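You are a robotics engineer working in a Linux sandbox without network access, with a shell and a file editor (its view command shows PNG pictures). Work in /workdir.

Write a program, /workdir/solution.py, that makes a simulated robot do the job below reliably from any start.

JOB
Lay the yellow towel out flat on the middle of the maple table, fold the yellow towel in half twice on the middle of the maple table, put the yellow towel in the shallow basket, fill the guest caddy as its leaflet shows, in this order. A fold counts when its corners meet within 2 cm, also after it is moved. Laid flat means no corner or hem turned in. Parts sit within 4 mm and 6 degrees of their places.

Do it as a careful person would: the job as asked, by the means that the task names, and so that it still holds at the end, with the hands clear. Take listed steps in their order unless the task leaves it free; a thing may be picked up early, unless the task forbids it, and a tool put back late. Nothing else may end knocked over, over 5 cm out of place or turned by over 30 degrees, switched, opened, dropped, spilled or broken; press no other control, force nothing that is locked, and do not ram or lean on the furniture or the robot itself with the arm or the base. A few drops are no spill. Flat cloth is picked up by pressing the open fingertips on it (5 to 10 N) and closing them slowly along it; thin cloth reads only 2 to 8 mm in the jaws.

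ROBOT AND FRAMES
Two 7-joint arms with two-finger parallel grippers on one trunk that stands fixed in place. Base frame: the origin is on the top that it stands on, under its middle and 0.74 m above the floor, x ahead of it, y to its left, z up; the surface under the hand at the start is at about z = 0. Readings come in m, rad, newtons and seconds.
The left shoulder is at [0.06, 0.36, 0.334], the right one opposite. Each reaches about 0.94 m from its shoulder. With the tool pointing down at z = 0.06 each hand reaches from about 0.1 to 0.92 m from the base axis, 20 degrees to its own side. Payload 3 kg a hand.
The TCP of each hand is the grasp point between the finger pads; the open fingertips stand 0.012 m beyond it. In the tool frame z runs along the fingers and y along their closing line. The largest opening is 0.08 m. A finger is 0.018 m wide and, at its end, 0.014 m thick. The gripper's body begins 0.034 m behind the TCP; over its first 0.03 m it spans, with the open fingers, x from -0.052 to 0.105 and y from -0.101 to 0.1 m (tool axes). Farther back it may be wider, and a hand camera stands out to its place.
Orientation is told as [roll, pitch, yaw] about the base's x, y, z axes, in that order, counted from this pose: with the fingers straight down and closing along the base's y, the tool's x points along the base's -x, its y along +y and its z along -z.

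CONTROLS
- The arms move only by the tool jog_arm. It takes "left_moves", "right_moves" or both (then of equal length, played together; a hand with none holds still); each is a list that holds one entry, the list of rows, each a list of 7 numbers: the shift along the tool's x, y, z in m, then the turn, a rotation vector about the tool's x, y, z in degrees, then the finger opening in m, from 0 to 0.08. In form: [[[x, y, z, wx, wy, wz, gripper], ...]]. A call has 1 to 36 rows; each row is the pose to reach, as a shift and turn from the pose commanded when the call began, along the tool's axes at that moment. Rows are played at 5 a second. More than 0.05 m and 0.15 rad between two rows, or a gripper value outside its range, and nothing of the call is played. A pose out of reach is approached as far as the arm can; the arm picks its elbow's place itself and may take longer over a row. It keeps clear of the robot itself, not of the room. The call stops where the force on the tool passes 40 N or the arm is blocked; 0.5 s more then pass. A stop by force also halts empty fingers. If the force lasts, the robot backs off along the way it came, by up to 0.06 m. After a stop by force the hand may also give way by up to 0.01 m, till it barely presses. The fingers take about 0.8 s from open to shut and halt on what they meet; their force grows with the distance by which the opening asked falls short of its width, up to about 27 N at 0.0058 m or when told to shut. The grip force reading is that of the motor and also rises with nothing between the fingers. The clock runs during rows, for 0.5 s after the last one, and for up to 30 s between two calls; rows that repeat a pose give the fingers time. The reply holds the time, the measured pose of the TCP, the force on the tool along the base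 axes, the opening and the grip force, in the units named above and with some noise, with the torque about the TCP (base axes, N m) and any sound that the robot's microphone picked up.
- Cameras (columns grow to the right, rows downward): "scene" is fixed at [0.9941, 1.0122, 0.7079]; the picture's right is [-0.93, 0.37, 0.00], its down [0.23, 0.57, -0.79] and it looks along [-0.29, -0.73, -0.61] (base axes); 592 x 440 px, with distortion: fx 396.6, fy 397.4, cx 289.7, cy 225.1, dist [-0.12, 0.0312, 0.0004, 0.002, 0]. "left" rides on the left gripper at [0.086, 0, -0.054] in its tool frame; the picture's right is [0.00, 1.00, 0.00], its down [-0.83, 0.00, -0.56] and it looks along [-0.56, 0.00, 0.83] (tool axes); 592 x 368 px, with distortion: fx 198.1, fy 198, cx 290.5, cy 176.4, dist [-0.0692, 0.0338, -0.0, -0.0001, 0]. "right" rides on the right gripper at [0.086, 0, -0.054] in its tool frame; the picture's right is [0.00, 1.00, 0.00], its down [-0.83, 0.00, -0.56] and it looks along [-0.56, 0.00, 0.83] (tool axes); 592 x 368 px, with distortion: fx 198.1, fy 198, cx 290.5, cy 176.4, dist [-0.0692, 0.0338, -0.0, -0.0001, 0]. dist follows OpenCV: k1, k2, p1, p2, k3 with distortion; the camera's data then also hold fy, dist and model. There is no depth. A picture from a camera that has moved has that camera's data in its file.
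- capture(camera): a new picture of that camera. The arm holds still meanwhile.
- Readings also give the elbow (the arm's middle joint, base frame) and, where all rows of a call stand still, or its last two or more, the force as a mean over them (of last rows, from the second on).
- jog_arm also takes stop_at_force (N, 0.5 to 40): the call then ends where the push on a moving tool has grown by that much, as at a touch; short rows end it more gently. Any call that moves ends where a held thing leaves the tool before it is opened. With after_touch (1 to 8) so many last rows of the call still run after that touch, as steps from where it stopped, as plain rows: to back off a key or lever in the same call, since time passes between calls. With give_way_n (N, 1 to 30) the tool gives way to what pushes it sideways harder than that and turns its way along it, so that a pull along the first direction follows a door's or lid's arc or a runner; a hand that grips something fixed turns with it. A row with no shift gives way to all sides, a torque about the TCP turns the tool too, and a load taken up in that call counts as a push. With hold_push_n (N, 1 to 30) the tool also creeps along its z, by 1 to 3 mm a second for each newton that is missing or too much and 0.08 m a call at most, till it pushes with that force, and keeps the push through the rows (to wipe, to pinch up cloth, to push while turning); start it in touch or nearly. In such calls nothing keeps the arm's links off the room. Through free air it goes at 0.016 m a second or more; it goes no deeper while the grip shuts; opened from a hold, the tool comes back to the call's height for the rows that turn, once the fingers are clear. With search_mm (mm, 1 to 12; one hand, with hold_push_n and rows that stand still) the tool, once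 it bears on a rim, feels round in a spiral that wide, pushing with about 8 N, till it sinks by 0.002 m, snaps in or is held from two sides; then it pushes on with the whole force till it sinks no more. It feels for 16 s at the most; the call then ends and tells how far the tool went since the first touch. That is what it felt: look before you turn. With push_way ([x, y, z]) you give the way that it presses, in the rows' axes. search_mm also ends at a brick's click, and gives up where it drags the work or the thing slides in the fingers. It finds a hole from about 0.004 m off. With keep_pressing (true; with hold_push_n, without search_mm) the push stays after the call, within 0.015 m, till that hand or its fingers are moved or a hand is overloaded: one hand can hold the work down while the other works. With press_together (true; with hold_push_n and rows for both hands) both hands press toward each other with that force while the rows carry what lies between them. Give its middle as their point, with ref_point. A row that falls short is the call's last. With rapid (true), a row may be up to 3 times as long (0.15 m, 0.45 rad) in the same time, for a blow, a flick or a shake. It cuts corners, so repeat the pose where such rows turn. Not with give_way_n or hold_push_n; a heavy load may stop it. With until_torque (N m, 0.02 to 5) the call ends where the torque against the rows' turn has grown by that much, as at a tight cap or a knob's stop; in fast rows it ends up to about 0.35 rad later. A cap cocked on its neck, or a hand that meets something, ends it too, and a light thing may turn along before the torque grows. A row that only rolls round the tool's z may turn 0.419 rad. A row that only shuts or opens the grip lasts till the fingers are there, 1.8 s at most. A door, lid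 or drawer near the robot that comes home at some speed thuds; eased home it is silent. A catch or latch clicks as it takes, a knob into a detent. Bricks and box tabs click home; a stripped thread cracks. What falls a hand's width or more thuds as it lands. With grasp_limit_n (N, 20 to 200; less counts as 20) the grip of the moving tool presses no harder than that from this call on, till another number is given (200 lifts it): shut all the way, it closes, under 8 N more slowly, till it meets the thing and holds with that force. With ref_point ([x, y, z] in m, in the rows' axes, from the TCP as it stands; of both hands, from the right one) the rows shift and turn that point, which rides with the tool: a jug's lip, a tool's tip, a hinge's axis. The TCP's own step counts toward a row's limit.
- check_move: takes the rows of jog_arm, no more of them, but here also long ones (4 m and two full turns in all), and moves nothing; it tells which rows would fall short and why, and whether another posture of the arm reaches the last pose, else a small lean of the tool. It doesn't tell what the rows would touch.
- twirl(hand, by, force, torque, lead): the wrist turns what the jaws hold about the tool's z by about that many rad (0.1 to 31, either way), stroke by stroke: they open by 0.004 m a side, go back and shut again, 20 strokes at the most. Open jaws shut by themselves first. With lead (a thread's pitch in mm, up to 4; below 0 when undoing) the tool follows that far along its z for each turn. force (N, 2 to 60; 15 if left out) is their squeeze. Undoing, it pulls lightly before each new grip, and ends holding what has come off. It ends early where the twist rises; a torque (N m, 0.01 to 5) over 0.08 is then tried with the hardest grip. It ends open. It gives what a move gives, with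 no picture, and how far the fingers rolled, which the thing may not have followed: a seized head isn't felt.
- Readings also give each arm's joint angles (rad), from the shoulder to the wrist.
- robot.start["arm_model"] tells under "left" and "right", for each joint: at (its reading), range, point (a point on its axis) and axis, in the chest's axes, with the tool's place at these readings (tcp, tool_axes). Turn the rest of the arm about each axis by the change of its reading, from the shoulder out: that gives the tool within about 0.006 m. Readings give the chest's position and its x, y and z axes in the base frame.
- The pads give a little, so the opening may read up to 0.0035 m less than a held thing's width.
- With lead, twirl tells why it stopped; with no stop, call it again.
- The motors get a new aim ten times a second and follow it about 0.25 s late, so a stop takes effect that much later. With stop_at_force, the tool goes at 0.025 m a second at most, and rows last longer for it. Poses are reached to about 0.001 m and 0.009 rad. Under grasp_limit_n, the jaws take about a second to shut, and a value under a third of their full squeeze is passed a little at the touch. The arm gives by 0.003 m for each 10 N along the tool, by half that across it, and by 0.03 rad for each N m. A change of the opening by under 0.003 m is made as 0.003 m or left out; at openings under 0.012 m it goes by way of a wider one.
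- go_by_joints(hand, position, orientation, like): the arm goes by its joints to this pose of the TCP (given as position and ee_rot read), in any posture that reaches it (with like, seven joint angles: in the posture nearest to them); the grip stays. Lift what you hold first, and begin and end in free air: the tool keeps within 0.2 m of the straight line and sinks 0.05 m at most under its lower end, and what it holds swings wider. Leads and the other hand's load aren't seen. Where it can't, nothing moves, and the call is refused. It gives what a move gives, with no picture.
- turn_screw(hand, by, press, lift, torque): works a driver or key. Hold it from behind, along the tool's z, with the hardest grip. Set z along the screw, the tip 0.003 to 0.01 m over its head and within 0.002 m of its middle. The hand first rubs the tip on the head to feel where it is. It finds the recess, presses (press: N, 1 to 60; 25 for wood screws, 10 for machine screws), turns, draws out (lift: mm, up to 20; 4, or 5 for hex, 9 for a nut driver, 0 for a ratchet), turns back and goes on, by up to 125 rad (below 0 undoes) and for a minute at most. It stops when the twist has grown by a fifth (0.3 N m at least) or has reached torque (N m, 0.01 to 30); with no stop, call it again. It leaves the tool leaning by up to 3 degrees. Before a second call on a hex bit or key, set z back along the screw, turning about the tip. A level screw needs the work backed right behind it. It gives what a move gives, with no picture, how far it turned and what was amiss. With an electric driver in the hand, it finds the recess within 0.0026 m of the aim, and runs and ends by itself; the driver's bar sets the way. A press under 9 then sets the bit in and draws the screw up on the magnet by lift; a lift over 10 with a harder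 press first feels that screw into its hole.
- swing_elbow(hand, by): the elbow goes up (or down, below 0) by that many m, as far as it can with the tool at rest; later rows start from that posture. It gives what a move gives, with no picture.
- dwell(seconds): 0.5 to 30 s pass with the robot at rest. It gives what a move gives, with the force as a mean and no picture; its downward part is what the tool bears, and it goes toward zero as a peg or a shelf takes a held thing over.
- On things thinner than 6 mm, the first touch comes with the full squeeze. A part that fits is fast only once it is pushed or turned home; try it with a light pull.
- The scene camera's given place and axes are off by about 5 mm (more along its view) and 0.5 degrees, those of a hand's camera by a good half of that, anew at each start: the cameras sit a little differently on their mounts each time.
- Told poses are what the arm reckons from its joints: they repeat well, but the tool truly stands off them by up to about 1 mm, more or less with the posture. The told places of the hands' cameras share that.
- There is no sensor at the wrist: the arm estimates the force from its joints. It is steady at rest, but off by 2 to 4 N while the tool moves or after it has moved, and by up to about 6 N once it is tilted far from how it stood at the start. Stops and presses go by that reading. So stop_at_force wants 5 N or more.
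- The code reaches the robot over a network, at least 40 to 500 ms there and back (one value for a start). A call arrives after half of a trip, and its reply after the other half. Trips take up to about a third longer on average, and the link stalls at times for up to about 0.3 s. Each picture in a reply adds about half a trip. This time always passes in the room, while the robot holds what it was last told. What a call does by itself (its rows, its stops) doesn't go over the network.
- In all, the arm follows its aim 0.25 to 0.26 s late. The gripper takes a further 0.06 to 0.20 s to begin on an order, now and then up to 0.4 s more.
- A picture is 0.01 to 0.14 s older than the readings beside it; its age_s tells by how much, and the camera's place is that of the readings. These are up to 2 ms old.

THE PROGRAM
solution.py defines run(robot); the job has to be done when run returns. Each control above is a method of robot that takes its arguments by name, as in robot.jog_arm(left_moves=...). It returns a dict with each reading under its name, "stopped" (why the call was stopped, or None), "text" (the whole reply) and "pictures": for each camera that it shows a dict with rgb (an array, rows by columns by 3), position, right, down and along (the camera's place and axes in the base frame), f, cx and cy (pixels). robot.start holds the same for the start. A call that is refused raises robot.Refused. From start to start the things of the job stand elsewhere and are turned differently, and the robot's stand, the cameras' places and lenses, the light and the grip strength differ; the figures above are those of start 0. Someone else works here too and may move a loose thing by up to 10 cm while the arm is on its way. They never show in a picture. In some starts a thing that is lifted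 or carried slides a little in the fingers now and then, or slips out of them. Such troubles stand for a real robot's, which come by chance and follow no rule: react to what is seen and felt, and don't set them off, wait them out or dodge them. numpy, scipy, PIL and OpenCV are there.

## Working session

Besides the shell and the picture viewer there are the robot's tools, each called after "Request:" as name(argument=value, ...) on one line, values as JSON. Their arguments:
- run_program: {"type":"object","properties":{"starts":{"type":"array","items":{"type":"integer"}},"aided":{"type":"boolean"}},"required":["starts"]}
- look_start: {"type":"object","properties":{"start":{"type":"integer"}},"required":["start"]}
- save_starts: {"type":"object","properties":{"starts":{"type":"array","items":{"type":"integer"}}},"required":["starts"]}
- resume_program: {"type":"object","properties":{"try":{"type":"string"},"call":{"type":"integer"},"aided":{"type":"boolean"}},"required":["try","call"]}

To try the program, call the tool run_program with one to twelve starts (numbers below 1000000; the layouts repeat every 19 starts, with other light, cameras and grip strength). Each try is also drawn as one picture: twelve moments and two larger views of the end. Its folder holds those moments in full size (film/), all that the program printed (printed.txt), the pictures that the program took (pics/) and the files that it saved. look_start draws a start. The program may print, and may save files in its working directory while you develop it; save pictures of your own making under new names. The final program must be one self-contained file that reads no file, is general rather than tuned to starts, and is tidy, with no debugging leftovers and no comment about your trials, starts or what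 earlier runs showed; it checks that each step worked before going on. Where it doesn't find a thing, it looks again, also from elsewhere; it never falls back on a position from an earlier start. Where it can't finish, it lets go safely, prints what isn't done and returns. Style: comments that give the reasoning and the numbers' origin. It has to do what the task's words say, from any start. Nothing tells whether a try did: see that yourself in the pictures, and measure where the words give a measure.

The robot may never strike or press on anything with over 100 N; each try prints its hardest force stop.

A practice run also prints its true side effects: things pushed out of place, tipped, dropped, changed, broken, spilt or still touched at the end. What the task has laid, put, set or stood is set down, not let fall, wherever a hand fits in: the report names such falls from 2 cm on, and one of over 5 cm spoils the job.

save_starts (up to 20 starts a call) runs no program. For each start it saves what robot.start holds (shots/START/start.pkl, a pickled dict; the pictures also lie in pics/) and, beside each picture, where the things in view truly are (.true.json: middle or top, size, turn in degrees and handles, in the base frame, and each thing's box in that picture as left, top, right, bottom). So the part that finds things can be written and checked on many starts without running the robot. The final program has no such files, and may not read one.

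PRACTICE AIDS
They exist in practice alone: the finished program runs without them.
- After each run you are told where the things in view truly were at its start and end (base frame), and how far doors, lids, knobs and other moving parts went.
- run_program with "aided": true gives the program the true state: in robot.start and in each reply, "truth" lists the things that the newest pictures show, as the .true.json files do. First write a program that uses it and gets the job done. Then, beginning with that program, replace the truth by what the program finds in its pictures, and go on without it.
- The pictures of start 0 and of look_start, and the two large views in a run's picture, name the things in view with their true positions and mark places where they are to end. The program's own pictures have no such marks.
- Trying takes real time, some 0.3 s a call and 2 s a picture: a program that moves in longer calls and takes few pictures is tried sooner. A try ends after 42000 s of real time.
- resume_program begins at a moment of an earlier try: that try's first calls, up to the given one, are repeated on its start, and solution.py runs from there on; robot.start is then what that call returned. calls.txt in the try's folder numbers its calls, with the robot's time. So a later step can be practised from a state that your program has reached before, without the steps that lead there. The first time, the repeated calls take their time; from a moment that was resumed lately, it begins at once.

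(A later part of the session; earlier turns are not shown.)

```bash
cd /workdir; for s in 800 801 802 803 804 805 806 807 808 809 810 811; do echo == $s; grep "^S \|^smooth\|^check\|left behind" runs/071_start$s/log.txt | cut -c1-130 | uniq; done
```

```text
== 800
check 1 [-1.6,4.6] 8.517 [0.588,0.303] 90.66
check 2 [-1.4,4.7] 9.195 [0.627,0.273] 89.73
check 4 [-1.5,4.5] 8.067 [0.598,0.247] 90.63
check 4 [-0.084,-0.242] 8.089 [0.598,0.248] 90.76
S start out -16  -1   1  -9 | along   5   1  -1   9 | z   3   3  10  20 | gap 19 | in  95 100 tcp 149.6 w 46.2 open 0.27 t=346
S pinch out -17  -1   1 -13 | along   7   1  -1  11 | z   3   3  10  22 | gap 19 | in  91  80 tcp 25.0 w 18.7 open 0.20 t=357
S hang  out -17  -4   4  11 | along -13  -2   2  11 | z  61  64  75 101 | gap 37 | in  87  34 tcp 160.8 w 18.0 open 0.14 t=360
S down  out  -1  -1   1 -15 | along -19  -2   2  16 | z  12  12  20  34 | gap 38 | in  76  94 tcp 36.8 w 17.6 open 0.20 t=369
S open  out   1   0   0 -17 | along -19  -2   2  14 | z  11  12  19  29 | gap 37 | in  85 118 tcp 118.9 w 79.6 open 0.24 t=374
smooth [-1.8,-15.2] 13.96 [-4.1,10.8]
S pat   out   3   0   0 -18 | along -18  -1   1  13 | z  11  12  19  29 | gap 37 | in  90  86 tcp 117.0 w 79.6 open 0.26 t=391
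smooth [-0.421,-1.947] 14.17 [-2.4,6.9]
== 801
check 1 [0.8,6.0] 9.771 [0.589,0.22] 89.6
check 2 [-0.1,3.4] 5.474 [0.617,0.181] 88.74
check 4 [-0.9,3.8] 8.558 [0.588,0.149] 87.55
check 4 [-0.254,-0.081] 8.813 [0.588,0.149] 87.45
S start out -16  -3   3  -7 | along   5   1  -1   8 | z   3   4   9  20 | gap 19 | in  99  96 tcp 150.2 w 46.0 open 0.27 t=373
S pinch out -16  -2   2  -8 | along   6   1  -1   3 | z   3   3   8  22 | gap 20 | in  92  82 tcp 23.4 w 19.6 open 0.21 t=382
S hang  out -20  -5   5   8 | along   0  -2   2   4 | z  64  67  77 101 | gap 28 | in  90  38 tcp 159.5 w 18.4 open 0.14 t=385
S down  out  -2  -4   4 -15 | along  -6   2  -2   6 | z  11  15  20  30 | gap 21 | in  99  76 tcp 35.3 w 17.5 open 0.21 t=393
S open  out  -2  -3   3 -16 | along  -6   3  -3   6 | z  11  14  21  29 | gap 21 | in 104 102 tcp 116.9 w 80.0 open 0.24 t=399
smooth [2.7,-15.8] 13.3 [-4.1,10.5]
S pat   out  -2  -3   3 -15 | along  -6   2  -2   6 | z  11  14  21  29 | gap 20 | in  98  83 tcp 115.5 w 80.0 open 0.27 t=414
smooth [4.2,-4.6] 12.15 [-1.8,6.9]
== 802
check 1 [1.5,8.5] 11.4 [0.592,0.251] 89.67
check 2 [0.4,5.4] 5.353 [0.622,0.218] 90.02
check 4 [8.2,32.7] 38.24 [0.611,0.17] 91.69
check 4 [8.7,33.4] 40.35 [0.611,0.17] 91.17
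check 1 [0.3,8.1] 10.58 [0.591,0.253] 90.53
check 2 [-0.1,5.5] 6.193 [0.621,0.214] 89.07
check 4 [-1.0,3.3] 8.368 [0.597,0.181] 87.21
check 4 [-0.307,-0.093] 8.595 [0.597,0.181] 87.06
S start out -16  -4   4  -7 | along   4   1  -1   7 | z   3   6  11  20 | gap 20 | in  98  94 tcp 149.8 w 46.0 open 0.27 t=559
S pinch out -15  -3   3  -8 | along   5   1  -1   2 | z   3   6  11  21 | gap 19 | in  93  84 tcp 24.1 w 19.0 open 0.20 t=569
S hang  out  -7  -3   3   4 | along  -7  -2   2   6 | z  54  58  65  88 | gap 17 | in  82  32 tcp 160.3 w 18.2 open 0.13 t=572
S down  out   1   1  -1 -15 | along  -8   0   0   5 | z  11  16  22  31 | gap 21 | in  89  90 tcp 36.7 w 17.3 open 0.20 t=579
S open  out   2   1  -1 -15 | along  -8   0   0   4 | z  11  16  22  29 | gap 21 | in  98 113 tcp 117.6 w 80.0 open 0.24 t=584
smooth [-0.4,-15.7] 8.332 [-0.2,9.8]
S pat   out   2   1  -1 -15 | along  -9   0   0   3 | z  11  16  22  29 | gap 21 | in  99  83 tcp 116.0 w 80.0 open 0.25 t=597
smooth [0.2,-4.4] 10.53 [-0.5,5.7]
== 803
check 1 [4.3,10.8] 9.953 [0.595,0.321] 90.4
check 2 [-0.4,4.8] 5.286 [0.624,0.279] 89.96
Trouble: a layer of the towel was left behind. 
check 2 [-6.0,1.5] 5.162 [0.628,0.278] 89.4
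Trouble: a layer of the towel was left behind. 
check 2 [-7.2,1.0] 6.944 [0.628,0.276] 88.51
Trouble: a layer of the towel was left behind. 
check 1 [1.9,11.8] 11.25 [0.596,0.323] 90.35
check 2 [-1.8,6.9] 4.921 [0.624,0.277] 88.84
check 4 [-1.5,7.1] 11.23 [0.597,0.244] 89.14
check 4 [0.07,-0.855] 11.01 [0.597,0.244] 89.06
S start out -20  -4   4 -13 | along   9   1  -1  12 | z   3   7  11  20 | gap 25 | in  94 102 tcp 150.3 w 45.9 open 0.28 t=981
S pinch out -19  -3   3 -14 | along  10   1  -1  11 | z   3   7  11  21 | gap 25 | in  92  77 tcp 26.7 w 18.8 open 0.21 t=993
S hang  out -18  -2   2   8 | along -16  -2   2  10 | z  54  66  73 102 | gap 37 | in  92  23 tcp 160.3 w 18.5 open 0.14 t=996
S down  out   1  -1   1 -19 | along -18   1  -1  14 | z  11  17  22  28 | gap 37 | in  91  81 tcp 39.3 w 17.6 open 0.20 t=1004
S open  out   2  -1   1 -19 | along -17   0   0  12 | z  11  17  22  27 | gap 36 | in  97 106 tcp 118.6 w 80.1 open 0.25 t=1009
smooth [2.5,-13.4] 13.85 [-1.7,6.5]
S pat   out   2  -1   1 -19 | along -17   1  -1  12 | z  11  17  22  27 | gap 35 | in  95  89 tcp 116.1 w 80.1 open 0.26 t=1024
smooth [1.7,-2.6] 11.49 [-1.8,3.4]
== 804
check 1 [2.0,4.1] 11.12 [0.588,0.098] 90.45
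check 2 [7.4,4.0] 14.21 [0.626,0.079] 86.73
Trouble: a layer of the towel was left behind. 
check 2 [4.8,1.2] 17.55 [0.627,0.084] 84.98
check 2 [4.6,1.3] 17.72 [0.627,0.084] 85
check 1 [-1.3,4.4] 15.3 [0.583,0.092] 90.09
check 2 [1.6,5.6] 6.723 [0.618,0.08] 90.11
Trouble: a layer of the towel was left behind. 
check 2 [-3.3,2.7] 7.302 [0.619,0.08] 88.97
Trouble: a layer of the towel was left behind. 
check 2 [-3.8,1.1] 10.38 [0.62,0.082] 87.74
Trouble: a layer of the towel was left behind. 
== 805
check 1 [2.8,7.8] 15.96 [0.594,0.278] 90.48
check 2 [-1.5,3.7] 6.516 [0.624,0.213] 90.46
check 4 [0.4,4.1] 9.819 [0.596,0.179] 90.4
check 4 [-0.092,-0.612] 10.21 [0.597,0.179] 90.42
S start out -18  -1   1 -10 | along   7   2  -2   6 | z   3   3   9  16 | gap 21 | in  96  98 tcp 149.8 w 45.8 open 0.26 t=366
S pinch out -17  -1   1 -12 | along   8   2  -2   8 | z   3   3   9  17 | gap 21 | in  92  77 tcp 27.2 w 18.9 open 0.20 t=376
S hang  out -11  -4   4   8 | along  -9  -3   3   8 | z  62  62  75  99 | gap 25 | in  90  26 tcp 159.8 w 18.2 open 0.14 t=378
S down  out  -4   3  -3 -23 | along -13  -7   7  25 | z  11  14  17  25 | gap 43 | in  73  96 tcp 38.6 w 17.6 open 0.20 t=386
S open  out  -3   4  -4 -25 | along -13  -6   6  19 | z  11  15  18  21 | gap 39 | in  83 120 tcp 119.5 w 79.7 open 0.25 t=392
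smooth [0.6,-7.9] 16.29 [-2.5,6.2]
S pat   out  -2   4  -4 -27 | along -14  -5   5  17 | z  11  15  18  21 | gap 40 | in  87  97 tcp 115.9 w 79.7 open 0.26 t=408
smooth [0.943,-1.623] 15.15 [-2.4,6.2]
== 806
check 1 [-0.7,5.6] 8.893 [0.588,0.194] 89.37
check 2 [-1.3,5.1] 3.92 [0.621,0.173] 89.9
check 4 [-1.5,3.9] 8.345 [0.594,0.143] 89.78
check 4 [-0.108,-0.027] 8.9 [0.594,0.143] 89.87
S start out -17  -1   1  -8 | along   6   0   0   9 | z   3   3  10  23 | gap 18 | in  96  98 tcp 149.7 w 45.9 open 0.28 t=310
S pinch out -16  -1   1 -12 | along   9   1  -1   9 | z   3   3   9  27 | gap 19 | in  89  80 tcp 24.7 w 20.5 open 0.20 t=319
S hang  out -11  -2   2  15 | along  -7   0   0   4 | z  78  80  92 121 | gap 29 | in  92  51 tcp 158.3 w 18.9 open 0.13 t=321
S down  out -34   2  -2 -13 | along   9  -1   1   7 | z  11  11  17  34 | gap 37 | in  86  89 tcp 37.4 w 18.1 open 0.19 t=328
S open  out -33   2  -2 -17 | along   4  -1   1   8 | z  11  11  16  29 | gap 36 | in  97 108 tcp 118.2 w 79.9 open 0.23 t=333
smooth [0.7,-22.1] 12.5 [-3.4,14.8]
S pat   out -33   2  -2 -16 | along   6  -1   1   8 | z  11  11  17  29 | gap 35 | in  92  81 tcp 116.0 w 79.9 open 0.25 t=345
smooth [3.9,-9.7] 13.46 [-2.4,13.2]
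S pat   out -33   2  -2 -16 | along   5   0   0   8 | z  12  11  17  29 | gap 35 | in  95  88 tcp 116.5 w 79.9 open 0.26 t=359
smooth [3.9,-6.1] 13.98 [-2.1,11.5]
== 807
check 1 [9.7,13.2] 10.97 [0.595,0.32] 90.17
check 2 [-0.3,4.1] 6.974 [0.624,0.279] 90.11
check 4 [1.1,2.2] 8.712 [0.598,0.245] 90.82
check 4 [-0.113,0.251] 9.53 [0.597,0.245] 90.76
S start out -18  -2   2  -4 | along   7   3  -3   5 | z   3   3  10  20 | gap 22 | in  97  97 tcp 149.8 w 45.7 open 0.27 t=524
S pinch out -17  -1   1  -5 | along   8   3  -3   3 | z   3   3  10  20 | gap 21 | in  93  83 tcp 26.1 w 19.4 open 0.21 t=534
S hang  out  -9  -5   5  11 | along   2   0   0   3 | z  61  55  66  83 | gap 20 | in  89  28 tcp 158.7 w 17.6 open 0.14 t=537
S down  out -18   0   0  -3 | along   8   0   0   0 | z  11  11  18  30 | gap 20 | in  85  93 tcp 39.0 w 17.5 open 0.20 t=545
S open  out -20   0   0  -6 | along   6   0   0   1 | z  11  11  18  28 | gap 21 | in  92 118 tcp 117.6 w 79.9 open 0.26 t=551
smooth [-7.7,2.2] 15.74 [0.4,5.1]
== 808
check 1 [-0.3,4.6] 9.248 [0.586,0.298] 89.77
check 2 [1.5,4.1] 6.321 [0.621,0.279] 89.93
check 4 [-0.2,4.7] 10.56 [0.593,0.245] 91.1
check 4 [-0.351,0.089] 10.42 [0.592,0.244] 91.07
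S start out -18  -1   1 -12 | along   7   1  -1  10 | z   3   4  10  20 | gap 22 | in  95 103 tcp 150.1 w 46.0 open 0.27 t=401
S pinch out -17  -1   1 -15 | along  10   1  -1  12 | z   3   4  10  20 | gap 21 | in  87  87 tcp 23.8 w 18.9 open 0.21 t=412
S hang  out  -8  -3   3   9 | along   6  -3   3  16 | z  57  54  63  90 | gap 23 | in  74  39 tcp 160.2 w 18.2 open 0.14 t=415
S down  out -15   1  -1 -23 | along  20  -2   2  26 | z  11  16  22  28 | gap 37 | in  68 100 tcp 36.6 w 17.3 open 0.21 t=424
S open  out -16   1  -1 -25 | along  19  -2   2  24 | z  11  16  22  28 | gap 37 | in  75 128 tcp 117.0 w 79.8 open 0.25 t=430
smooth [1.7,-13.6] 15.27 [-0.6,10.2]
S pat   out -18   1  -1 -27 | along  16  -2   2  21 | z  11  17  22  28 | gap 36 | in  82  97 tcp 116.4 w 79.8 open 0.27 t=446
smooth [2.4,-3.2] 13.87 [-1.3,7.1]
== 809
check 1 [-1.1,5.9] 8.667 [0.588,0.289] 89.37
check 2 [1.0,4.1] 6.349 [0.62,0.273] 89.53
check 4 [-1.8,3.4] 8.722 [0.589,0.247] 91.48
check 4 [-0.259,-0.105] 8.416 [0.589,0.247] 91.37
S start out -16   0   0 -14 | along   2   1  -1   6 | z   3   4  10  22 | gap 17 | in  99 100 tcp 149.9 w 46.1 open 0.28 t=330
S pinch out -16   0   0 -15 | along   6   0   0   6 | z   3   4  10  26 | gap 17 | in  93  89 tcp 22.7 w 20.9 open 0.21 t=339
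S hang  out -11  -4   4  13 | along   0  -1   1   6 | z  63  68  78 107 | gap 24 | in  86  47 tcp 160.2 w 16.6 open 0.14 t=342
S down  out  -6  -1   1 -14 | along   6   0   0   3 | z  11  14  20  34 | gap 15 | in  93  89 tcp 33.8 w 15.8 open 0.21 t=350
S open  out  -6  -1   1 -14 | along   6   0   0   2 | z  11  14  20  32 | gap 15 | in  98 117 tcp 116.2 w 79.9 open 0.24 t=356
smooth [-0.1,-20.0] 16.78 [-3.9,12.6]
S pat   out  -8  -1   1 -15 | along   5   0   0   2 | z  11  14  20  32 | gap 16 | in  97  85 tcp 115.3 w 79.9 open 0.25 t=371
smooth [0.8,-5.6] 16.51 [-4.2,8.9]
== 810
check 1 [-0.4,5.5] 9.2 [0.589,0.198] 90.15
check 2 [-0.2,4.6] 5.797 [0.618,0.177] 88.66
check 4 [-1.3,3.7] 7.876 [0.595,0.147] 89.02
check 4 [0.025,-0.556] 8.21 [0.596,0.147] 89.01
S start out -13  -3   3  -7 | along   1   1  -1   7 | z   3   5  10  23 | gap 15 | in  98  96 tcp 150.2 w 46.2 open 0.26 t=409
S pinch out -13  -2   2  -8 | along   2   1  -1   4 | z   3   6  10  22 | gap 16 | in  91  81 tcp 25.0 w 19.0 open 0.20 t=418
S hang  out -13  -5   5   7 | along -10  -2   2   8 | z  53  61  72  97 | gap 28 | in  85  39 tcp 160.1 w 18.2 open 0.14 t=420
S down  out   1   0   0 -15 | along -11   1  -1   8 | z  11  14  20  31 | gap 24 | in  90  88 tcp 37.2 w 17.4 open 0.20 t=428
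S open  out   1  -1   1 -16 | along -10   1  -1   6 | z  11  14  20  31 | gap 23 | in  98 110 tcp 118.1 w 79.5 open 0.25 t=433
smooth [-1.1,-11.7] 11.33 [-2.4,7.0]
S pat   out   1  -1   1 -17 | along -10   1  -1   5 | z  11  14  21  31 | gap 24 | in  94  87 tcp 115.1 w 79.5 open 0.26 t=447
smooth [0.3,-4.3] 12.18 [-2.4,3.9]
== 811
check 1 [-0.5,6.1] 9.408 [0.589,0.21] 89.33
check 2 [-0.2,4.0] 6.528 [0.622,0.181] 89.12
check 4 [-1.3,4.0] 8.808 [0.593,0.151] 90.64
check 4 [-0.305,-0.294] 9.017 [0.593,0.151] 90.7
S start out -17  -1   1 -11 | along   4   0   0   9 | z   3   3  10  23 | gap 18 | in  93 101 tcp 149.9 w 45.9 open 0.27 t=307
S pinch out -16   0   0 -14 | along   7   1  -1  11 | z   3   3   9  25 | gap 19 | in  88  84 tcp 24.0 w 17.5 open 0.21 t=317
S hang  out -11  -5   5  10 | along   9  -2   2  13 | z  64  60  70  97 | gap 21 | in  79  42 tcp 161.1 w 17.1 open 0.14 t=319
S down  out  -8   1  -1 -23 | along  11  -2   2  24 | z  12  14  24  34 | gap 36 | in  71  97 tcp 37.5 w 16.6 open 0.21 t=326
S open  out  -9   1  -1 -24 | along  10  -2   2  22 | z  12  14  22  32 | gap 35 | in  78 123 tcp 117.4 w 79.8 open 0.26 t=331
smooth [1.5,-6.5] 13.19 [-0.3,6.7]
S pat   out  -9   1  -1 -24 | along  10  -2   2  21 | z  12  14  22  32 | gap 34 | in  77 101 tcp 116.7 w 79.8 open 0.27 t=343
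smooth [2.1,-3.8] 14.12 [-0.4,5.9]
```

```bash
cd /workdir; cat dev/stow_table.txt | cut -c1-190 | head -90; cat dev/m_stow_head.txt dev/m_s_head.txt | head -30; sed -n '/---- stowing/,/def check_stowed/p' dev/src_067/5_towel.py
```

```text
_TABLE={613.9: ('399', [0.591, 0.149], 90.3, [0.505, 0.477], 19.0, 58, 0.172, 0.744), 1715.3: ('400', [0.587, 0.234], 88.5, [0.498, 0.52], -7.0, 56, 0.2718, 0.74), 346.2: ('402', [0.59, 0.15
def load_room(robot):
    r=Room.__new__(Room); r.robot=robot
    d=ROOMS[min(ROOMS,key=lambda k:abs(k-true_y(robot.link)))]
    for k,v in d.items(): setattr(r,k,Box(np.array(v[0]),v[1],np.array(v[2])) if isinstance(v,tuple) else np.array(v) if isinstance(v,list) else v)
    r.homes={'basket':r.basket_home}
    return r
ROOMS={-0.13: {'y_mid': -0.13202969925598784, 'basket': ([0.22170000000000004, 0.11420000000000001], 88.0, [0.153, 0.118]), 'basket_home': ([0.5098, 0.1605], -10.0, [0.153, 0.118]), 'edge': 0.74, 'fixed': [[0.191, 0.466], [0.191, 0.474], [0.191, 0.482], [0.191, 0.49], [0.191, 0.498], [0.191, 0.506], [0.191, 0.514], [0.191, 0.522], [0.191, 0.53], [0.191, 0.538], [0.191, 0.546], [0.191, 0.554], [0.191, 0.562], [0.191, 0.57], [0.199, 0.458], [0.199, 0.578], [0.199, 0.586], [0.199, 0.594], [0.199, 0.602], [0.199, 0.61], [0.199, 0.618], [0.207, 0.45], [0.207, 0.626], [0.215, 0.458], [0.215, 0.634], [0.223, 0.45], [0.223, 0.634], [0.231, 0.442], [0.231, 0.634], [0.239, 0.434], [0.239, 0.634], [0.247, 0.426], [0.247, 0.634], [0.255, 0.426], [0.255, 0.634], [0.263, 0.426], [0.263, 0.634], [0.271, 0.426], [0.271, 0.634], [0.279, 0.426], [0.279, 0.634], [0.287, 0.426], [0.287, 0.634], [0.295, 0.426], [0.295, 0.634], [0.303, 0.426], [0.303, 0.634], [0.311, 0.426], [0.311, 0.634], [0.319, 0.426], [0.319, 0.634], [0.327, 0.426], [0.327, 0.634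], [0.335, 0.426], [0.335, 0.634], [0.343, 0.426], [0.343, 0.634], [0.351, 0.426], [0.351, 0.634], [0.359, 0.426], [0.359, 0.634], [0.367, 0.426], [0.367, 0.634], [0.375, 0.426], [0.375, 0.634], [0.383, 0.426], [0.383, 0.634], [0.391, 0.426], [0.391, 0.634], [0.399, 0.426], [0.399, 0.634], [0.407, 0.426], [0.407, 0.634], [0.415, 0.426], [0.415, 0.634], [0.423, 0.426], [0.423, 0.634], [0.431, 0.426], [0.431, 0.634], [0.439, 0.426], [0.439, 0.634], [0.447, 0.434], [0.447, 0.626], [0.455, 0.442], [0.455, 0.45], [0.455, 0.458], [0.455, 0.466], [0.455, 0.474], [0.455, 0.482], [0.455, 0.49], [0.455, 0.498], [0.455, 0.506], [0.455, 0.514], [0.455, 0.522], [0.455, 0.53], [0.455, 0.538], [0.455, 0.546], [0.455, 0.554], [0.455, 0.562], [0.455, 0.57], [0.455, 0.578], [0.455, 0.586], [0.455, 0.594], [0.455, 0.602], [0.455, 0.61], [0.455, 0.618], [0.15, 0.36], [0.147, 0.383], [0.138, 0.405], [0.124, 0.424], [0.105, 0.438], [0.083, 0.447], [0.06, 0.45], [0.037, 0.447], [0.015, 0.438], [-0.004, 0.424], [-0.018, 0.405], [-0.027, 0.383], [-0.03, 0.36], [-0.027, 0.337], [-0.018, 0.315], [-0.004, 0.296], [0.015, 0.282], [0.037, 0.273], [0.06, 0.27], [0.083, 0.273], [0.105, 0.282], [0.124, 0.296], [0.138, 0.315], [0.147, 0.337]], 'tray': ([0.45539999999999997, -0.47200000000000003], 99.0, [0.11, 0.075]), 'caddy': ([0.6479, -0.4406], 85.0, [0.1, 0.062]), 'caddy_home': ([0.6479, -0.4406], 85.0, [0.1, 0.062])}, 0.18: {'y_mid': 0.17779984921345326, 'basket': ([0.2801, 0.4578], -88.0, [0.153, 0.118]), 'basket_home': ([0.5016, 0.41509999999999997], 10.0, [0.153, 0.118]), 'edge': 0.74, 'fixed': [[0.192, 0.759], [0.192, 0.767], [0.192, 0.775], [0.192, 0.783], [0.2, 0.751], [0.2, 0.791], [0.2, 0.799], [0.208, 0.743], [0.208, 0.807], [0.208, 0.815], [0.216, 0.727], [0.216, 0.735], [0.216, 0.823], [0.216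, 0.831], [0.224, 0.719], [0.224, 0.839], [0.224, 0.847], [0.232, 0.711], [0.232, 0.855], [0.232, 0.863], [0.232, 0.871], [0.24, 0.703], [0.24, 0.879], [0.24, 0.887], [0.248, 0.703], [0.248, 0.895], [0.256, 0.703], [0.256, 0.903], [0.264, 0.695], [0.264, 0.911], [0.272, 0.687], [0.272, 0.903], [0.28, 0.687], [0.28, 0.903], [0.288, 0.687], [0.288, 0.895], [0.296, 0.679], [0.296, 0.895], [0.304, 0.679], [0.304, 0.887], [0.312, 0.671], [0.312, 0.887], [0.32, 0.671], [0.32, 0.887], [0.328, 0.663], [0.328, 0.879], [0.336, 0.663], [0.336, 0.879], [0.344, 0.655], [0.344, 0.871], [0.352, 0.655], [0.352, 0.871], [0.36, 0.647], [0.36, 0.863], [0.368, 0.647], [0.368, 0.863], [0.376, 0.639], [0.376, 0.855], [0.384, 0.639], [0.384, 0.855], [0.392, 0.639], [0.392, 0.847], [0.4, 0.631], [0.4, 0.847], [0.408, 0.631], [0.408, 0.839], [0.416, 0.639], [0.416, 0.839], [0.424, 0.647], [0.424, 0.831], [0.432, 0.655], [0.432, 0.663], [0.432, 0.831], [0.44, 0.671], [0.44, 0.679], [0.44, 0.831], [0.448, 0.687], [0.448, 0.695], [0.448, 0.823], [0.456, 0.703], [0.456, 0.711], [0.456, 0.823], [0.464, 0.719], [0.464, 0.727], [0.464, 0.735], [0.464, 0.815], [0.472, 0.743], [0.472, 0.751], [0.472, 0.815], [0.48, 0.759], [0.48, 0.767], [0.48, 0.807], [0.488, 0.775], [0.488, 0.783], [0.488, 0.791], [0.488, 0.799], [0.15, 0.36], [0.147, 0.383], [0.138, 0.405], [0.124, 0.424], [0.105, 0.438], [0.083, 0.447], [0.06, 0.45], [0.037, 0.447], [0.015, 0.438], [-0.004, 0.424], [-0.018, 0.405], [-0.027, 0.383], [-0.03, 0.36], [-0.027, 0.337], [-0.018, 0.315], [-0.004, 0.296], [0.015, 0.282], [0.037, 0.273], [0.06, 0.27], [0.083, 0.273], [0.105, 0.282], [0.124, 0.296], [0.138, 0.315], [0.147, 0.337]], 'tray': ([0.44720000000000004, -0.1915], 83.0, [0.11, 0.075]), 'caddy': ([0.657, -0.2016], -104.0, [0.1, 0.062]),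 'caddy_home': ([0.657, -0.2016], -104.0, [0.1, 0.062])}}


import fcntl
def pop_variant(name):
    try:
        with open('/workdir/dev/queue_%s.txt'%name,'r+') as f:
            fcntl.flock(f,fcntl.LOCK_EX); L=f.read().splitlines()
            if len(L)>1: f.seek(0); f.truncate(); f.write('\n'.join(L[1:])+'\n')
            return L[0]
    except Exception as e:
        say('no queue',repr(e)[:80]); return 'stow(S)'
class S_: pass
def setup(link):
    robot=Robot(link); S=S_(); t=link.start['time']
    name,mid,ang,bm,ba,ends,ym,edge=_TABLE[min(_TABLE,key=lambda k:abs(k-t))]
    r=Room.__new__(Room); r.robot=robot; B=lambda m,a,h:Box(np.array(m),a,np.array(h))
    r.y_mid,r.edge=ym,edge; r.basket=B(bm,ba,BASKET_HALF); r.homes={}
    r.tray=B([.447,ym-.345],89.,[.11,.075]); r.caddy=B([.636,ym-.4],-179.,CADDY_HALF)
    S.robot,S.room,S.towel,S.name=robot,r,Towel(robot,r),name
    S.box=B(mid,nearest(ang,ends,180),[.104,.072]); S.towel.box,S.towel.ends=S.box,ends
    S.loose=-np.sign(way(S.box.angle)[1]); S.order=None; S.angle=S.box.angle
    show(S,'start'); return S
def show(S,tag,angle=None):
    # ---- stowing

    def stow(self):
        """The left hand pinches all four layers next to their corners, so that these cannot
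        part, and draws the towel lengthwise into the basket, towards the robot."""
        robot, kind = self.robot, STACK[4]
        box, basket = self.inspect(4), self.room.find_basket_again()
        box = box._replace(angle=nearest(box.angle, self.ends, 180))
        goal = box._replace(middle=basket.middle, angle=nearest(basket.angle, 180, 180))
        loose = -np.sign(way(box.angle)[1])  # the side of the loose edges in the towel's frame
        spot = box.place((box.half[0] - kind.opening / 2 - 0.018, 0.028 * loose))
        # Pulled off its middle line, the towel swings by 8 degrees; the hand allows for that.
        turn = nearest(goal.angle - box.angle, 0) + 8 * loose
        centre = (robot.mid_yaw(LEFT, spot) + robot.mid_yaw(LEFT, goal.middle) - turn) / 2
        yaw = nearest(box.angle + 90, centre, 180)
        robot.by_joints(LEFT, Pose(at(spot, 0.15), pointing(yaw)))
        self.pinch({LEFT: Pose(at(spot, kind.z), pointing(yaw))}, kind)
        report(robot, 'pinch'); note('push', kind.push)  #DBG
        low, thickness = robot.point(LEFT)[2] + BASKET_FLOOR, robot.width(LEFT)

        def over(u, z, swing=0):
            """A pose u along the basket, the fingers swung ahead by swing."""
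            ahead = np.sign(way(yaw + turn + 90) @ way(goal.angle))
            return robot.reach(LEFT, at(goal.place((u, loose * (0.026 + 0.2 * np.clip(u - 0.03, -0.2, 0)))), z),
                               yaw + turn, roll=swing * ahead)
        robot.go(LEFT, Pose(at(spot, 0.06)), Pose(at(spot - 0.05 * way(box.angle), 0.18)), step=0.025)
        # The closed end brushes over the rim, so it trails when it reaches the floor.
        robot.go(LEFT, over(-0.21, 0.18), over(-0.12, 0.165), step=0.035)
        robot.go(LEFT, over(-0.07, 0.135), over(-0.02, 0.1), over(0.046, 0.075, 25), step=0.018)
        # The corners hang down ahead of the fingers; a small step back brushes them outwards.
        robot.go(LEFT, over(0.041, 0.058, 25), over(0.021, low + 0.004, 10), over(0.03, low + 0.002), step=0.008)
        report(robot, 'down')  #DBG
        if not self.holds(LEFT):
            raise Trouble("the towel slid out of the fingers")
        # Opening under pressure, the rear finger staying where it is, undoes the pinch.
        point, axes, ahead = robot.point(LEFT), robot.axes(LEFT), at(way(goal.angle + 8 * loose), 0)
        robot.play({LEFT: [Pose(point, axes, 0.0)] * 4 + [Pose(point + ahead * (grip - thickness) / 2, axes, grip)
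                                                       for grip in np.r_[np.linspace(thickness + 0.003, WIDE, 9), WIDE]]},
                   hold_push_n=kind.push)
        self.lift([LEFT], 0.08)
        self.box = goal

    def check_stowed(self):
```

```bash
cd /workdir; cat dev/m_stow.py | head -80; echo ......; cat dev/m_s.py | head -80; cat dev/t29.py; python3 dev/t29.py 071; python3 dev/t29.py 070
```

```text
def load_room(robot):
    r=Room.__new__(Room); r.robot=robot
    d=ROOMS[min(ROOMS,key=lambda k:abs(k-true_y(robot.link)))]
    for k,v in d.items(): setattr(r,k,Box(np.array(v[0]),v[1],np.array(v[2])) if isinstance(v,tuple) else np.array(v) if isinstance(v,list) else v)
    r.homes={'basket':r.basket_home}
    return r
ROOMS={-0.13: {'y_mid': -0.13202969925598784, 'basket': ([0.22170000000000004, 0.11420000000000001], 88.0, [0.153, 0.118]), 'basket_home': ([0.5098, 0.1605], -10.0, [0.153, 0.118]), 'edge': 0.74, 'fixed': [[0.191, 0.466], [0.191, 0.474], [0.191, 0.482], [0.191, 0.49], [0.191, 0.498], [0.191, 0.506], [0.191, 0.514], [0.191, 0.522], [0.191, 0.53], [0.191, 0.538], [0.191, 0.546], [0.191, 0.554], [0.191, 0.562], [0.191, 0.57], [0.199, 0.458], [0.199, 0.578], [0.199, 0.586], [0.199, 0.594], [0.199, 0.602], [0.199, 0.61], [0.199, 0.618], [0.207, 0.45], [0.207, 0.626], [0.215, 0.458], [0.215, 0.634], [0.223, 0.45], [0.223, 0.634], [0.231, 0.442], [0.231, 0.634], [0.239, 0.434], [0.239, 0.634], [0.247, 0.426], [0.247, 0.634], [0.255, 0.426], [0.255, 0.634], [0.263, 0.426], [0.263, 0.634], [0.271, 0.426], [0.271, 0.634], [0.279, 0.426], [0.279, 0.634], [0.287, 0.426], [0.287, 0.634], [0.295, 0.426], [0.295, 0.634], [0.303, 0.426], [0.303, 0.634], [0.311, 0.426], [0.311, 0.634], [0.319, 0.426], [0.319, 0.634], [0.327, 0.426], [0.327, 0.634], [0.335,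 0.426], [0.335, 0.634], [0.343, 0.426], [0.343, 0.634], [0.351, 0.426], [0.351, 0.634], [0.359, 0.426], [0.359, 0.634], [0.367, 0.426], [0.367, 0.634], [0.375, 0.426], [0.375, 0.634], [0.383, 0.426], [0.383, 0.634], [0.391, 0.426], [0.391, 0.634], [0.399, 0.426], [0.399, 0.634], [0.407, 0.426], [0.407, 0.634], [0.415, 0.426], [0.415, 0.634], [0.423, 0.426], [0.423, 0.634], [0.431, 0.426], [0.431, 0.634], [0.439, 0.426], [0.439, 0.634], [0.447, 0.434], [0.447, 0.626], [0.455, 0.442], [0.455, 0.45], [0.455, 0.458], [0.455, 0.466], [0.455, 0.474], [0.455, 0.482], [0.455, 0.49], [0.455, 0.498], [0.455, 0.506], [0.455, 0.514], [0.455, 0.522], [0.455, 0.53], [0.455, 0.538], [0.455, 0.546], [0.455, 0.554], [0.455, 0.562], [0.455, 0.57], [0.455, 0.578], [0.455, 0.586], [0.455, 0.594], [0.455, 0.602], [0.455, 0.61], [0.455, 0.618], [0.15, 0.36], [0.147, 0.383], [0.138, 0.405], [0.124, 0.424], [0.105, 0.438], [0.083, 0.447], [0.06, 0.45], [0.037, 0.447], [0.015, 0.438], [-0.004, 0.424], [-0.018, 0.405], [-0.027, 0.383], [-0.03, 0.36], [-0.027, 0.337], [-0.018, 0.315], [-0.004, 0.296], [0.015, 0.282], [0.037, 0.273], [0.06, 0.27], [0.083, 0.273], [0.105, 0.282], [0.124, 0.296], [0.138, 0.315], [0.147, 0.337]], 'tray': ([0.45539999999999997, -0.47200000000000003], 99.0, [0.11, 0.075]), 'caddy': ([0.6479, -0.4406], 85.0, [0.1, 0.062]), 'caddy_home': ([0.6479, -0.4406], 85.0, [0.1, 0.062])}, 0.18: {'y_mid': 0.17779984921345326, 'basket': ([0.2801, 0.4578], -88.0, [0.153, 0.118]), 'basket_home': ([0.5016, 0.41509999999999997], 10.0, [0.153, 0.118]), 'edge': 0.74, 'fixed': [[0.192, 0.759], [0.192, 0.767], [0.192, 0.775], [0.192, 0.783], [0.2, 0.751], [0.2, 0.791], [0.2, 0.799], [0.208, 0.743], [0.208, 0.807], [0.208, 0.815], [0.216, 0.727], [0.216, 0.735], [0.216, 0.823], [0.216, 0.831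], [0.224, 0.719], [0.224, 0.839], [0.224, 0.847], [0.232, 0.711], [0.232, 0.855], [0.232, 0.863], [0.232, 0.871], [0.24, 0.703], [0.24, 0.879], [0.24, 0.887], [0.248, 0.703], [0.248, 0.895], [0.256, 0.703], [0.256, 0.903], [0.264, 0.695], [0.264, 0.911], [0.272, 0.687], [0.272, 0.903], [0.28, 0.687], [0.28, 0.903], [0.288, 0.687], [0.288, 0.895], [0.296, 0.679], [0.296, 0.895], [0.304, 0.679], [0.304, 0.887], [0.312, 0.671], [0.312, 0.887], [0.32, 0.671], [0.32, 0.887], [0.328, 0.663], [0.328, 0.879], [0.336, 0.663], [0.336, 0.879], [0.344, 0.655], [0.344, 0.871], [0.352, 0.655], [0.352, 0.871], [0.36, 0.647], [0.36, 0.863], [0.368, 0.647], [0.368, 0.863], [0.376, 0.639], [0.376, 0.855], [0.384, 0.639], [0.384, 0.855], [0.392, 0.639], [0.392, 0.847], [0.4, 0.631], [0.4, 0.847], [0.408, 0.631], [0.408, 0.839], [0.416, 0.639], [0.416, 0.839], [0.424, 0.647], [0.424, 0.831], [0.432, 0.655], [0.432, 0.663], [0.432, 0.831], [0.44, 0.671], [0.44, 0.679], [0.44, 0.831], [0.448, 0.687], [0.448, 0.695], [0.448, 0.823], [0.456, 0.703], [0.456, 0.711], [0.456, 0.823], [0.464, 0.719], [0.464, 0.727], [0.464, 0.735], [0.464, 0.815], [0.472, 0.743], [0.472, 0.751], [0.472, 0.815], [0.48, 0.759], [0.48, 0.767], [0.48, 0.807], [0.488, 0.775], [0.488, 0.783], [0.488, 0.791], [0.488, 0.799], [0.15, 0.36], [0.147, 0.383], [0.138, 0.405], [0.124, 0.424], [0.105, 0.438], [0.083, 0.447], [0.06, 0.45], [0.037, 0.447], [0.015, 0.438], [-0.004, 0.424], [-0.018, 0.405], [-0.027, 0.383], [-0.03, 0.36], [-0.027, 0.337], [-0.018, 0.315], [-0.004, 0.296], [0.015, 0.282], [0.037, 0.273], [0.06, 0.27], [0.083, 0.273], [0.105, 0.282], [0.124, 0.296], [0.138, 0.315], [0.147, 0.337]], 'tray': ([0.44720000000000004, -0.1915], 83.0, [0.11, 0.075]), 'caddy': ([0.657, -0.2016], -104.0, [0.1, 0.062]), 'caddy_home':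 ([0.657, -0.2016], -104.0, [0.1, 0.062])}}


def run(link):
    robot=Robot(link); room=load_room(robot); towel=Towel(robot,room)
    room.basket=Box(np.array([.499,.415]),11.,np.array(BASKET_HALF)); box=Box(np.array([.584,.134]),90.9,np.array([.104,.068]))
    def side(tag):
        robot.link.capture(camera='right'); report(robot,tag)
    try:
        V=-.028
        spot=box.place((.052,V)); goal=box._replace(middle=room.basket.middle,angle=room.basket.angle+180)
        take,put=pointing(box.angle-270),pointing(goal.angle-270)
        robot.travel({RIGHT:overhead([.74,-.08],.2,100,-25,None)}); robot.by_joints(LEFT,Pose(at(spot,.15),take))
        towel.pinch({LEFT:Pose(at(spot,.032),take)},Pinch(.08,.032,10)); z=robot.point(LEFT)[2]; side('pinch')
        def over(u,z,g=None,roll=0): return Pose(at(goal.place((u,V-.2*min(u,0)*(u>-.15)*0+.15*np.clip(-u,0,.1))),z),pointing(goal.angle-270,0,roll),g)
        robot.go(LEFT,Pose(at(spot,.06)),Pose(at(box.place((0,V)),.18)),step=.025); side('hang')
        robot.move({LEFT:[over(-.21,.18),over(-.12,.165)],RIGHT:[overhead([.62,.05],.2,100,-25,None)]*2},step=.035)
        robot.go(LEFT,over(-.07,.135),over(-.02,.10),step=.02); side('rim')
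        robot.go(LEFT,over(.04,.075,None,-25),step=.015); side('low')
        robot.go(LEFT,over(.035,.058,None,-25),over(.015,z+.012,None,-10),over(.024,z+.01),step=.008); side('down')
        p=robot.point(LEFT); d=at(way(goal.angle),0)
        print(robot.play({LEFT:[Pose(p,put,0.)]*4+[Pose(p+d*(g-.017)/2,put,g) for g in np.linspace(.02,.08,9)]+[Pose(p+d*.0315,put,.08)]},hold_push_n=10)); note(robot.point(LEFT),robot.force(LEFT)); side('open')
        robot.go(LEFT,over(.056,.11)); side('up')
        robot.travel({LEFT:overhead(room.basket.middle-[.03,0],.3,0,15,None)}); report(robot,'end',find_outline(robot.look(LEFT),.031))
    except Trouble as e: say('TROUBLE',e)
......
_TABLE={613.9: ('399', [0.591, 0.149], 90.3, [0.505, 0.477], 19.0, 58, 0.172, 0.744), 1715.3: ('400', [0.587, 0.234], 88.5, [0.498, 0.52], -7.0, 56, 0.2718, 0.74), 346.2: ('402', [0.59, 0.15], 90.9, [0.519, 0.529], 11.0, 58, 0.1662, 0.742), 1131.5: ('403', [0.594, 0.184], 90.09, [0.516, 0.572], -12.0, 58, 0.2224, 0.744), 1042.3: ('404', [0.589, 0.241], 90.15, [0.49, 0.578], 5.0, 58, 0.3197, 0.742), 340.4: ('405', [0.587, 0.046], 91.05, [0.527, 0.384], 19.0, 56, 0.07268, 0.742), 2084.9: ('406', [0.589, 0.178], 88.42, [0.468, 0.432], 2.0, 55, 0.1705, 0.742), 723.9: ('408', [0.592, 0.244], 90.33, [0.523, 0.563], -2.0, 58, 0.323, 0.744), 1219.2: ('408', [0.592, 0.244], 89.74, [0.523, 0.564], -2.0, 57, 0.323, 0.744), 363.4: ('412', [0.596, 0.153], 89.98, [0.548, 0.415], -3.0, 57, 0.174, 0.748), 295.5: ('414', [0.59, -0.15], 89.35, [0.499, 0.166], -9.0, -58, -0.1244, 0.742), 310.2: ('415', [0.583, 0.244], 89.61, [0.513, 0.554], -23.0, 57, 0.2719, 0.738)}
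import fcntl
def pop_variant(name):
    try:
        with open('/workdir/dev/queue_%s.txt'%name,'r+') as f:
            fcntl.flock(f,fcntl.LOCK_EX); L=f.read().splitlines()
            if len(L)>1: f.seek(0); f.truncate(); f.write('\n'.join(L[1:])+'\n')
            return L[0]
    except Exception as e:
        say('no queue',repr(e)[:80]); return 'stow(S)'
class S_: pass
def setup(link):
    robot=Robot(link); S=S_(); t=link.start['time']
    name,mid,ang,bm,ba,ends,ym,edge=_TABLE[min(_TABLE,key=lambda k:abs(k-t))]
    r=Room.__new__(Room); r.robot=robot; B=lambda m,a,h:Box(np.array(m),a,np.array(h))
    r.y_mid,r.edge=ym,edge; r.basket=B(bm,ba,BASKET_HALF); r.homes={}
    r.tray=B([.447,ym-.345],89.,[.11,.075]); r.caddy=B([.636,ym-.4],-179.,CADDY_HALF)
    S.robot,S.room,S.towel,S.name=robot,r,Towel(robot,r),name
    S.box=B(mid,nearest(ang,ends,180),[.104,.072]); S.towel.box,S.towel.ends=S.box,ends
    S.loose=-np.sign(way(S.box.angle)[1]); S.order=None; S.angle=S.box.angle
    show(S,'start'); return S
def show(S,tag,angle=None):
    t=things(S.robot,'scene').get('yellow towel') or things(S.robot,LEFT).get('yellow towel'); C=np.array(t['own_corners'])*1000
    if S.order is None:
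        o=np.argsort(C[:,2]); t,h=o[3],o[2]
        if (t-h)%2==0: h=o[1]
        S.order=[(h+2)%4,(t+2)%4,h,t]
    C=C[S.order]; m=C[1:3,:2].mean(0); a=S.angle if angle is None else angle; u=way(a); v=way(a+90)*S.loose; I=lambda a:' '.join('%d'%round(x) for x in a)
    p=S.robot.point(LEFT)*1000; S.C=C/1000
    say('%s out %s | along %s | z %s | gap %.0f | in %s tcp %.1f w %.1f'%(tag,I((C[:,:2]-m)@v),I((C[:,:2]-m)@u),I(C[:,2]),np.linalg.norm(C[:,None,:2]-C[:,:2],axis=-1).max(),I([(m-p[:2])@u,(m-p[:2])@v]),p[2],S.robot.width(LEFT)*1e3))
def grab(S,inset=.052,side=.040,kind=None,skew=0.,tilt=0.,roll=0.):
    robot,box,kind=S.robot,S.box,kind or STACK[4]; S.kind=kind
    S.spot=S.C[1:3,:2].mean(0)-inset*way(box.angle)-side*S.loose*way(box.angle+90)
    S.yaw=nearest(box.angle+90,robot.yaw(LEFT),180); S.skew=skew*S.loose
    S.towel.pinch({LEFT:Pose(at(S.spot,kind.z),pointing(S.yaw+S.skew,tilt,roll))},kind); show(S,'pinch')
    S.low,S.thick=robot.point(LEFT)[2],robot.width(LEFT)
def unpinch(S,ahead,push=10,share=.5):
    robot=S.robot; point,axes,ahead=robot.point(LEFT),robot.axes(LEFT),at(way(ahead),0)
    robot.play({LEFT:[Pose(point,axes,0.0)]*4+[Pose(point+ahead*(grip-S.thick)*share,axes,grip) for grip in np.r_[np.linspace(S.thick+.003,S.kind.opening,9),S.kind.opening]]},hold_push_n=push)
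    S.towel.lift([LEFT],.08)
def carry(S):
    robot,box,loose,yaw,spot=S.robot,S.box,S.loose,S.yaw,S.spot
    goal=S.goal=box._replace(middle=S.room.basket.middle,angle=nearest(S.room.basket.angle,180,180))
    turn=nearest(goal.angle-box.angle,0)+8*loose; low=S.low+BASKET_FLOOR
    def over(u,z,swing=0):
        ahead=np.sign(way(yaw+turn+90)@way(goal.angle))
        return robot.reach(LEFT,at(goal.place((u,loose*(.026+.2*np.clip(u-.03,-.2,0)))),z),yaw+turn+S.skew,roll=swing*ahead)
    robot.go(LEFT,Pose(at(spot,.06)),Pose(at(spot-.05*way(box.angle),.18)),step=.025); show(S,'up   ')
    robot.go(LEFT,over(-.21,.18),over(-.12,.165),step=.035)
    robot.go(LEFT,over(-.07,.135),over(-.02,.1),over(.046,.075,25),step=.018)
    robot.go(LEFT,over(.041,.058,25),over(.021,low+.004,10),over(.03,low+.002),step=.008)
    S.angle=goal.angle; show(S,'down ')
def stow(S,push=10,share=.5,**k):
    grab(S,**k); carry(S); unpinch(S,S.goal.angle+8*S.loose+S.skew,push,share); show(S,'END  ')
def probe(S,push=10,share=.5,**k):
    grab(S,**k); unpinch(S,S.box.angle+S.skew,push,share); show(S,'undone')
def run(link):
    S=setup(link); v=pop_variant(S.name); say(S.name,v); exec(v,globals(),{'S':S})
import glob,re,sys,numpy as np
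G=lambda l:np.array(eval(re.search(r'\[\[.*\]\]',l).group()),float)
for run in sys.argv[1:]:
  for f in sorted(glob.glob('/workdir/runs/%s_*/log.txt'%run)):
    L=[l for l in open(f) if 'merit' not in l]; name=f.split('/')[3][9:]
    for i,l in enumerate(L[:-2]):
        if l.startswith('check 2') and L[i+1].startswith(' pinched') and '[[' in L[i-1]:
            e=[k for k in range(i+1,min(i+9,len(L))) if L[k].startswith('check')]
            C=G(L[i-1]); P=np.array([eval(x) for x in re.findall(r'\[[^\]]*\]',L[i+1])]); P=P[np.argsort(-P[:,0])]
            lo,hi=np.argsort(C[:,1])[:2],np.argsort(C[:,1])[2:]; lo=lo[np.argsort(C[lo,2])]; hi=hi[np.argsort(C[hi,2])]
            M=(C[lo]+C[hi])/2
            print(name,'shift %.0f'%(M[1,1]-M[0,1]),'pinch-lower %.0f'%(P[0,1]-M[0,1]),'inset',(M[:,0]-P[0,0]).round().astype(int),'w',P[:,3],'->',L[e[0]-1].split()[-1] if e else [x[:40] for x in L[i+2:i+4]])
800 shift 2 pinch-lower -1 inset [16 18] w [10.8  8.8] -> 19
801 shift 1 pinch-lower -2 inset [18 20] w [8.7 9.9] -> 19
802 shift 4 pinch-lower 2 inset [16 18] w [8.5 8.5] -> 0.32
802 shift 2 pinch-lower -1 inset [12 16] w [ 9.5 10.7] -> 20
803 shift 3 pinch-lower 1 inset [15 17] w [4.5 8.7] -> [5,5]
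803 shift 4 pinch-lower 2 inset [14 17] w [4.5 6.4] -> [6,7]
803 shift 4 pinch-lower 0 inset [14 18] w [7.3 5.9] -> ['Trouble: a layer of the towel was left b', 'Trouble: a layer of the towel was left b']
803 shift 2 pinch-lower -2 inset [12 17] w [9.5 9.5] -> 25
804 shift 22 pinch-lower 5 inset [18  3] w [6.8 6.8] -> [8,24]
804 shift -2 pinch-lower -3 inset [16 18] w [7.1 9.3] -> [6,-2]
804 shift -1 pinch-lower -2 inset [15 18] w [7.4 8.1] -> [6,-2]
804 shift -2 pinch-lower -1 inset [17 20] w [7.4 8.7] -> ['Trouble: a layer of the towel was left b', 'Trouble: a layer of the towel was left b']
805 shift 3 pinch-lower 0 inset [15 18] w [9.  8.3] -> 21
806 shift 2 pinch-lower 0 inset [17 20] w [9.7 8.6] -> 18
807 shift 0 pinch-lower -3 inset [14 16] w [8.8 8.5] -> 22
808 shift 2 pinch-lower -2 inset [18 19] w [10.1  8.5] -> 22
809 shift 0 pinch-lower -1 inset [20 22] w [9.7 9. ] -> 17
810 shift -0 pinch-lower -3 inset [16 20] w [8.7 9.2] -> 15
811 shift 2 pinch-lower 1 inset [17 19] w [9.5 8.5] -> 18
700 shift -2 pinch-lower -0 inset [14 19] w [8.9 8.9] -> 18
701 shift -2 pinch-lower -1 inset [13 17] w [8.6 7.8] -> 18
705 shift 2 pinch-lower 2 inset [17 20] w [7.2 8.4] -> [5,1]
705 shift 1 pinch-lower 1 inset [17 21] w [8. 8.] -> 22
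706 shift 0 pinch-lower 1 inset [14 17] w [8.7 8.7] -> 31
708 shift 0 pinch-lower 1 inset [14 19] w [8.4 9.6] -> 20
709 shift -2 pinch-lower -4 inset [16 20] w [9.  8.6] -> 12
718 shift 2 pinch-lower 3 inset [16 19] w [8.5 8.2] -> 18
```

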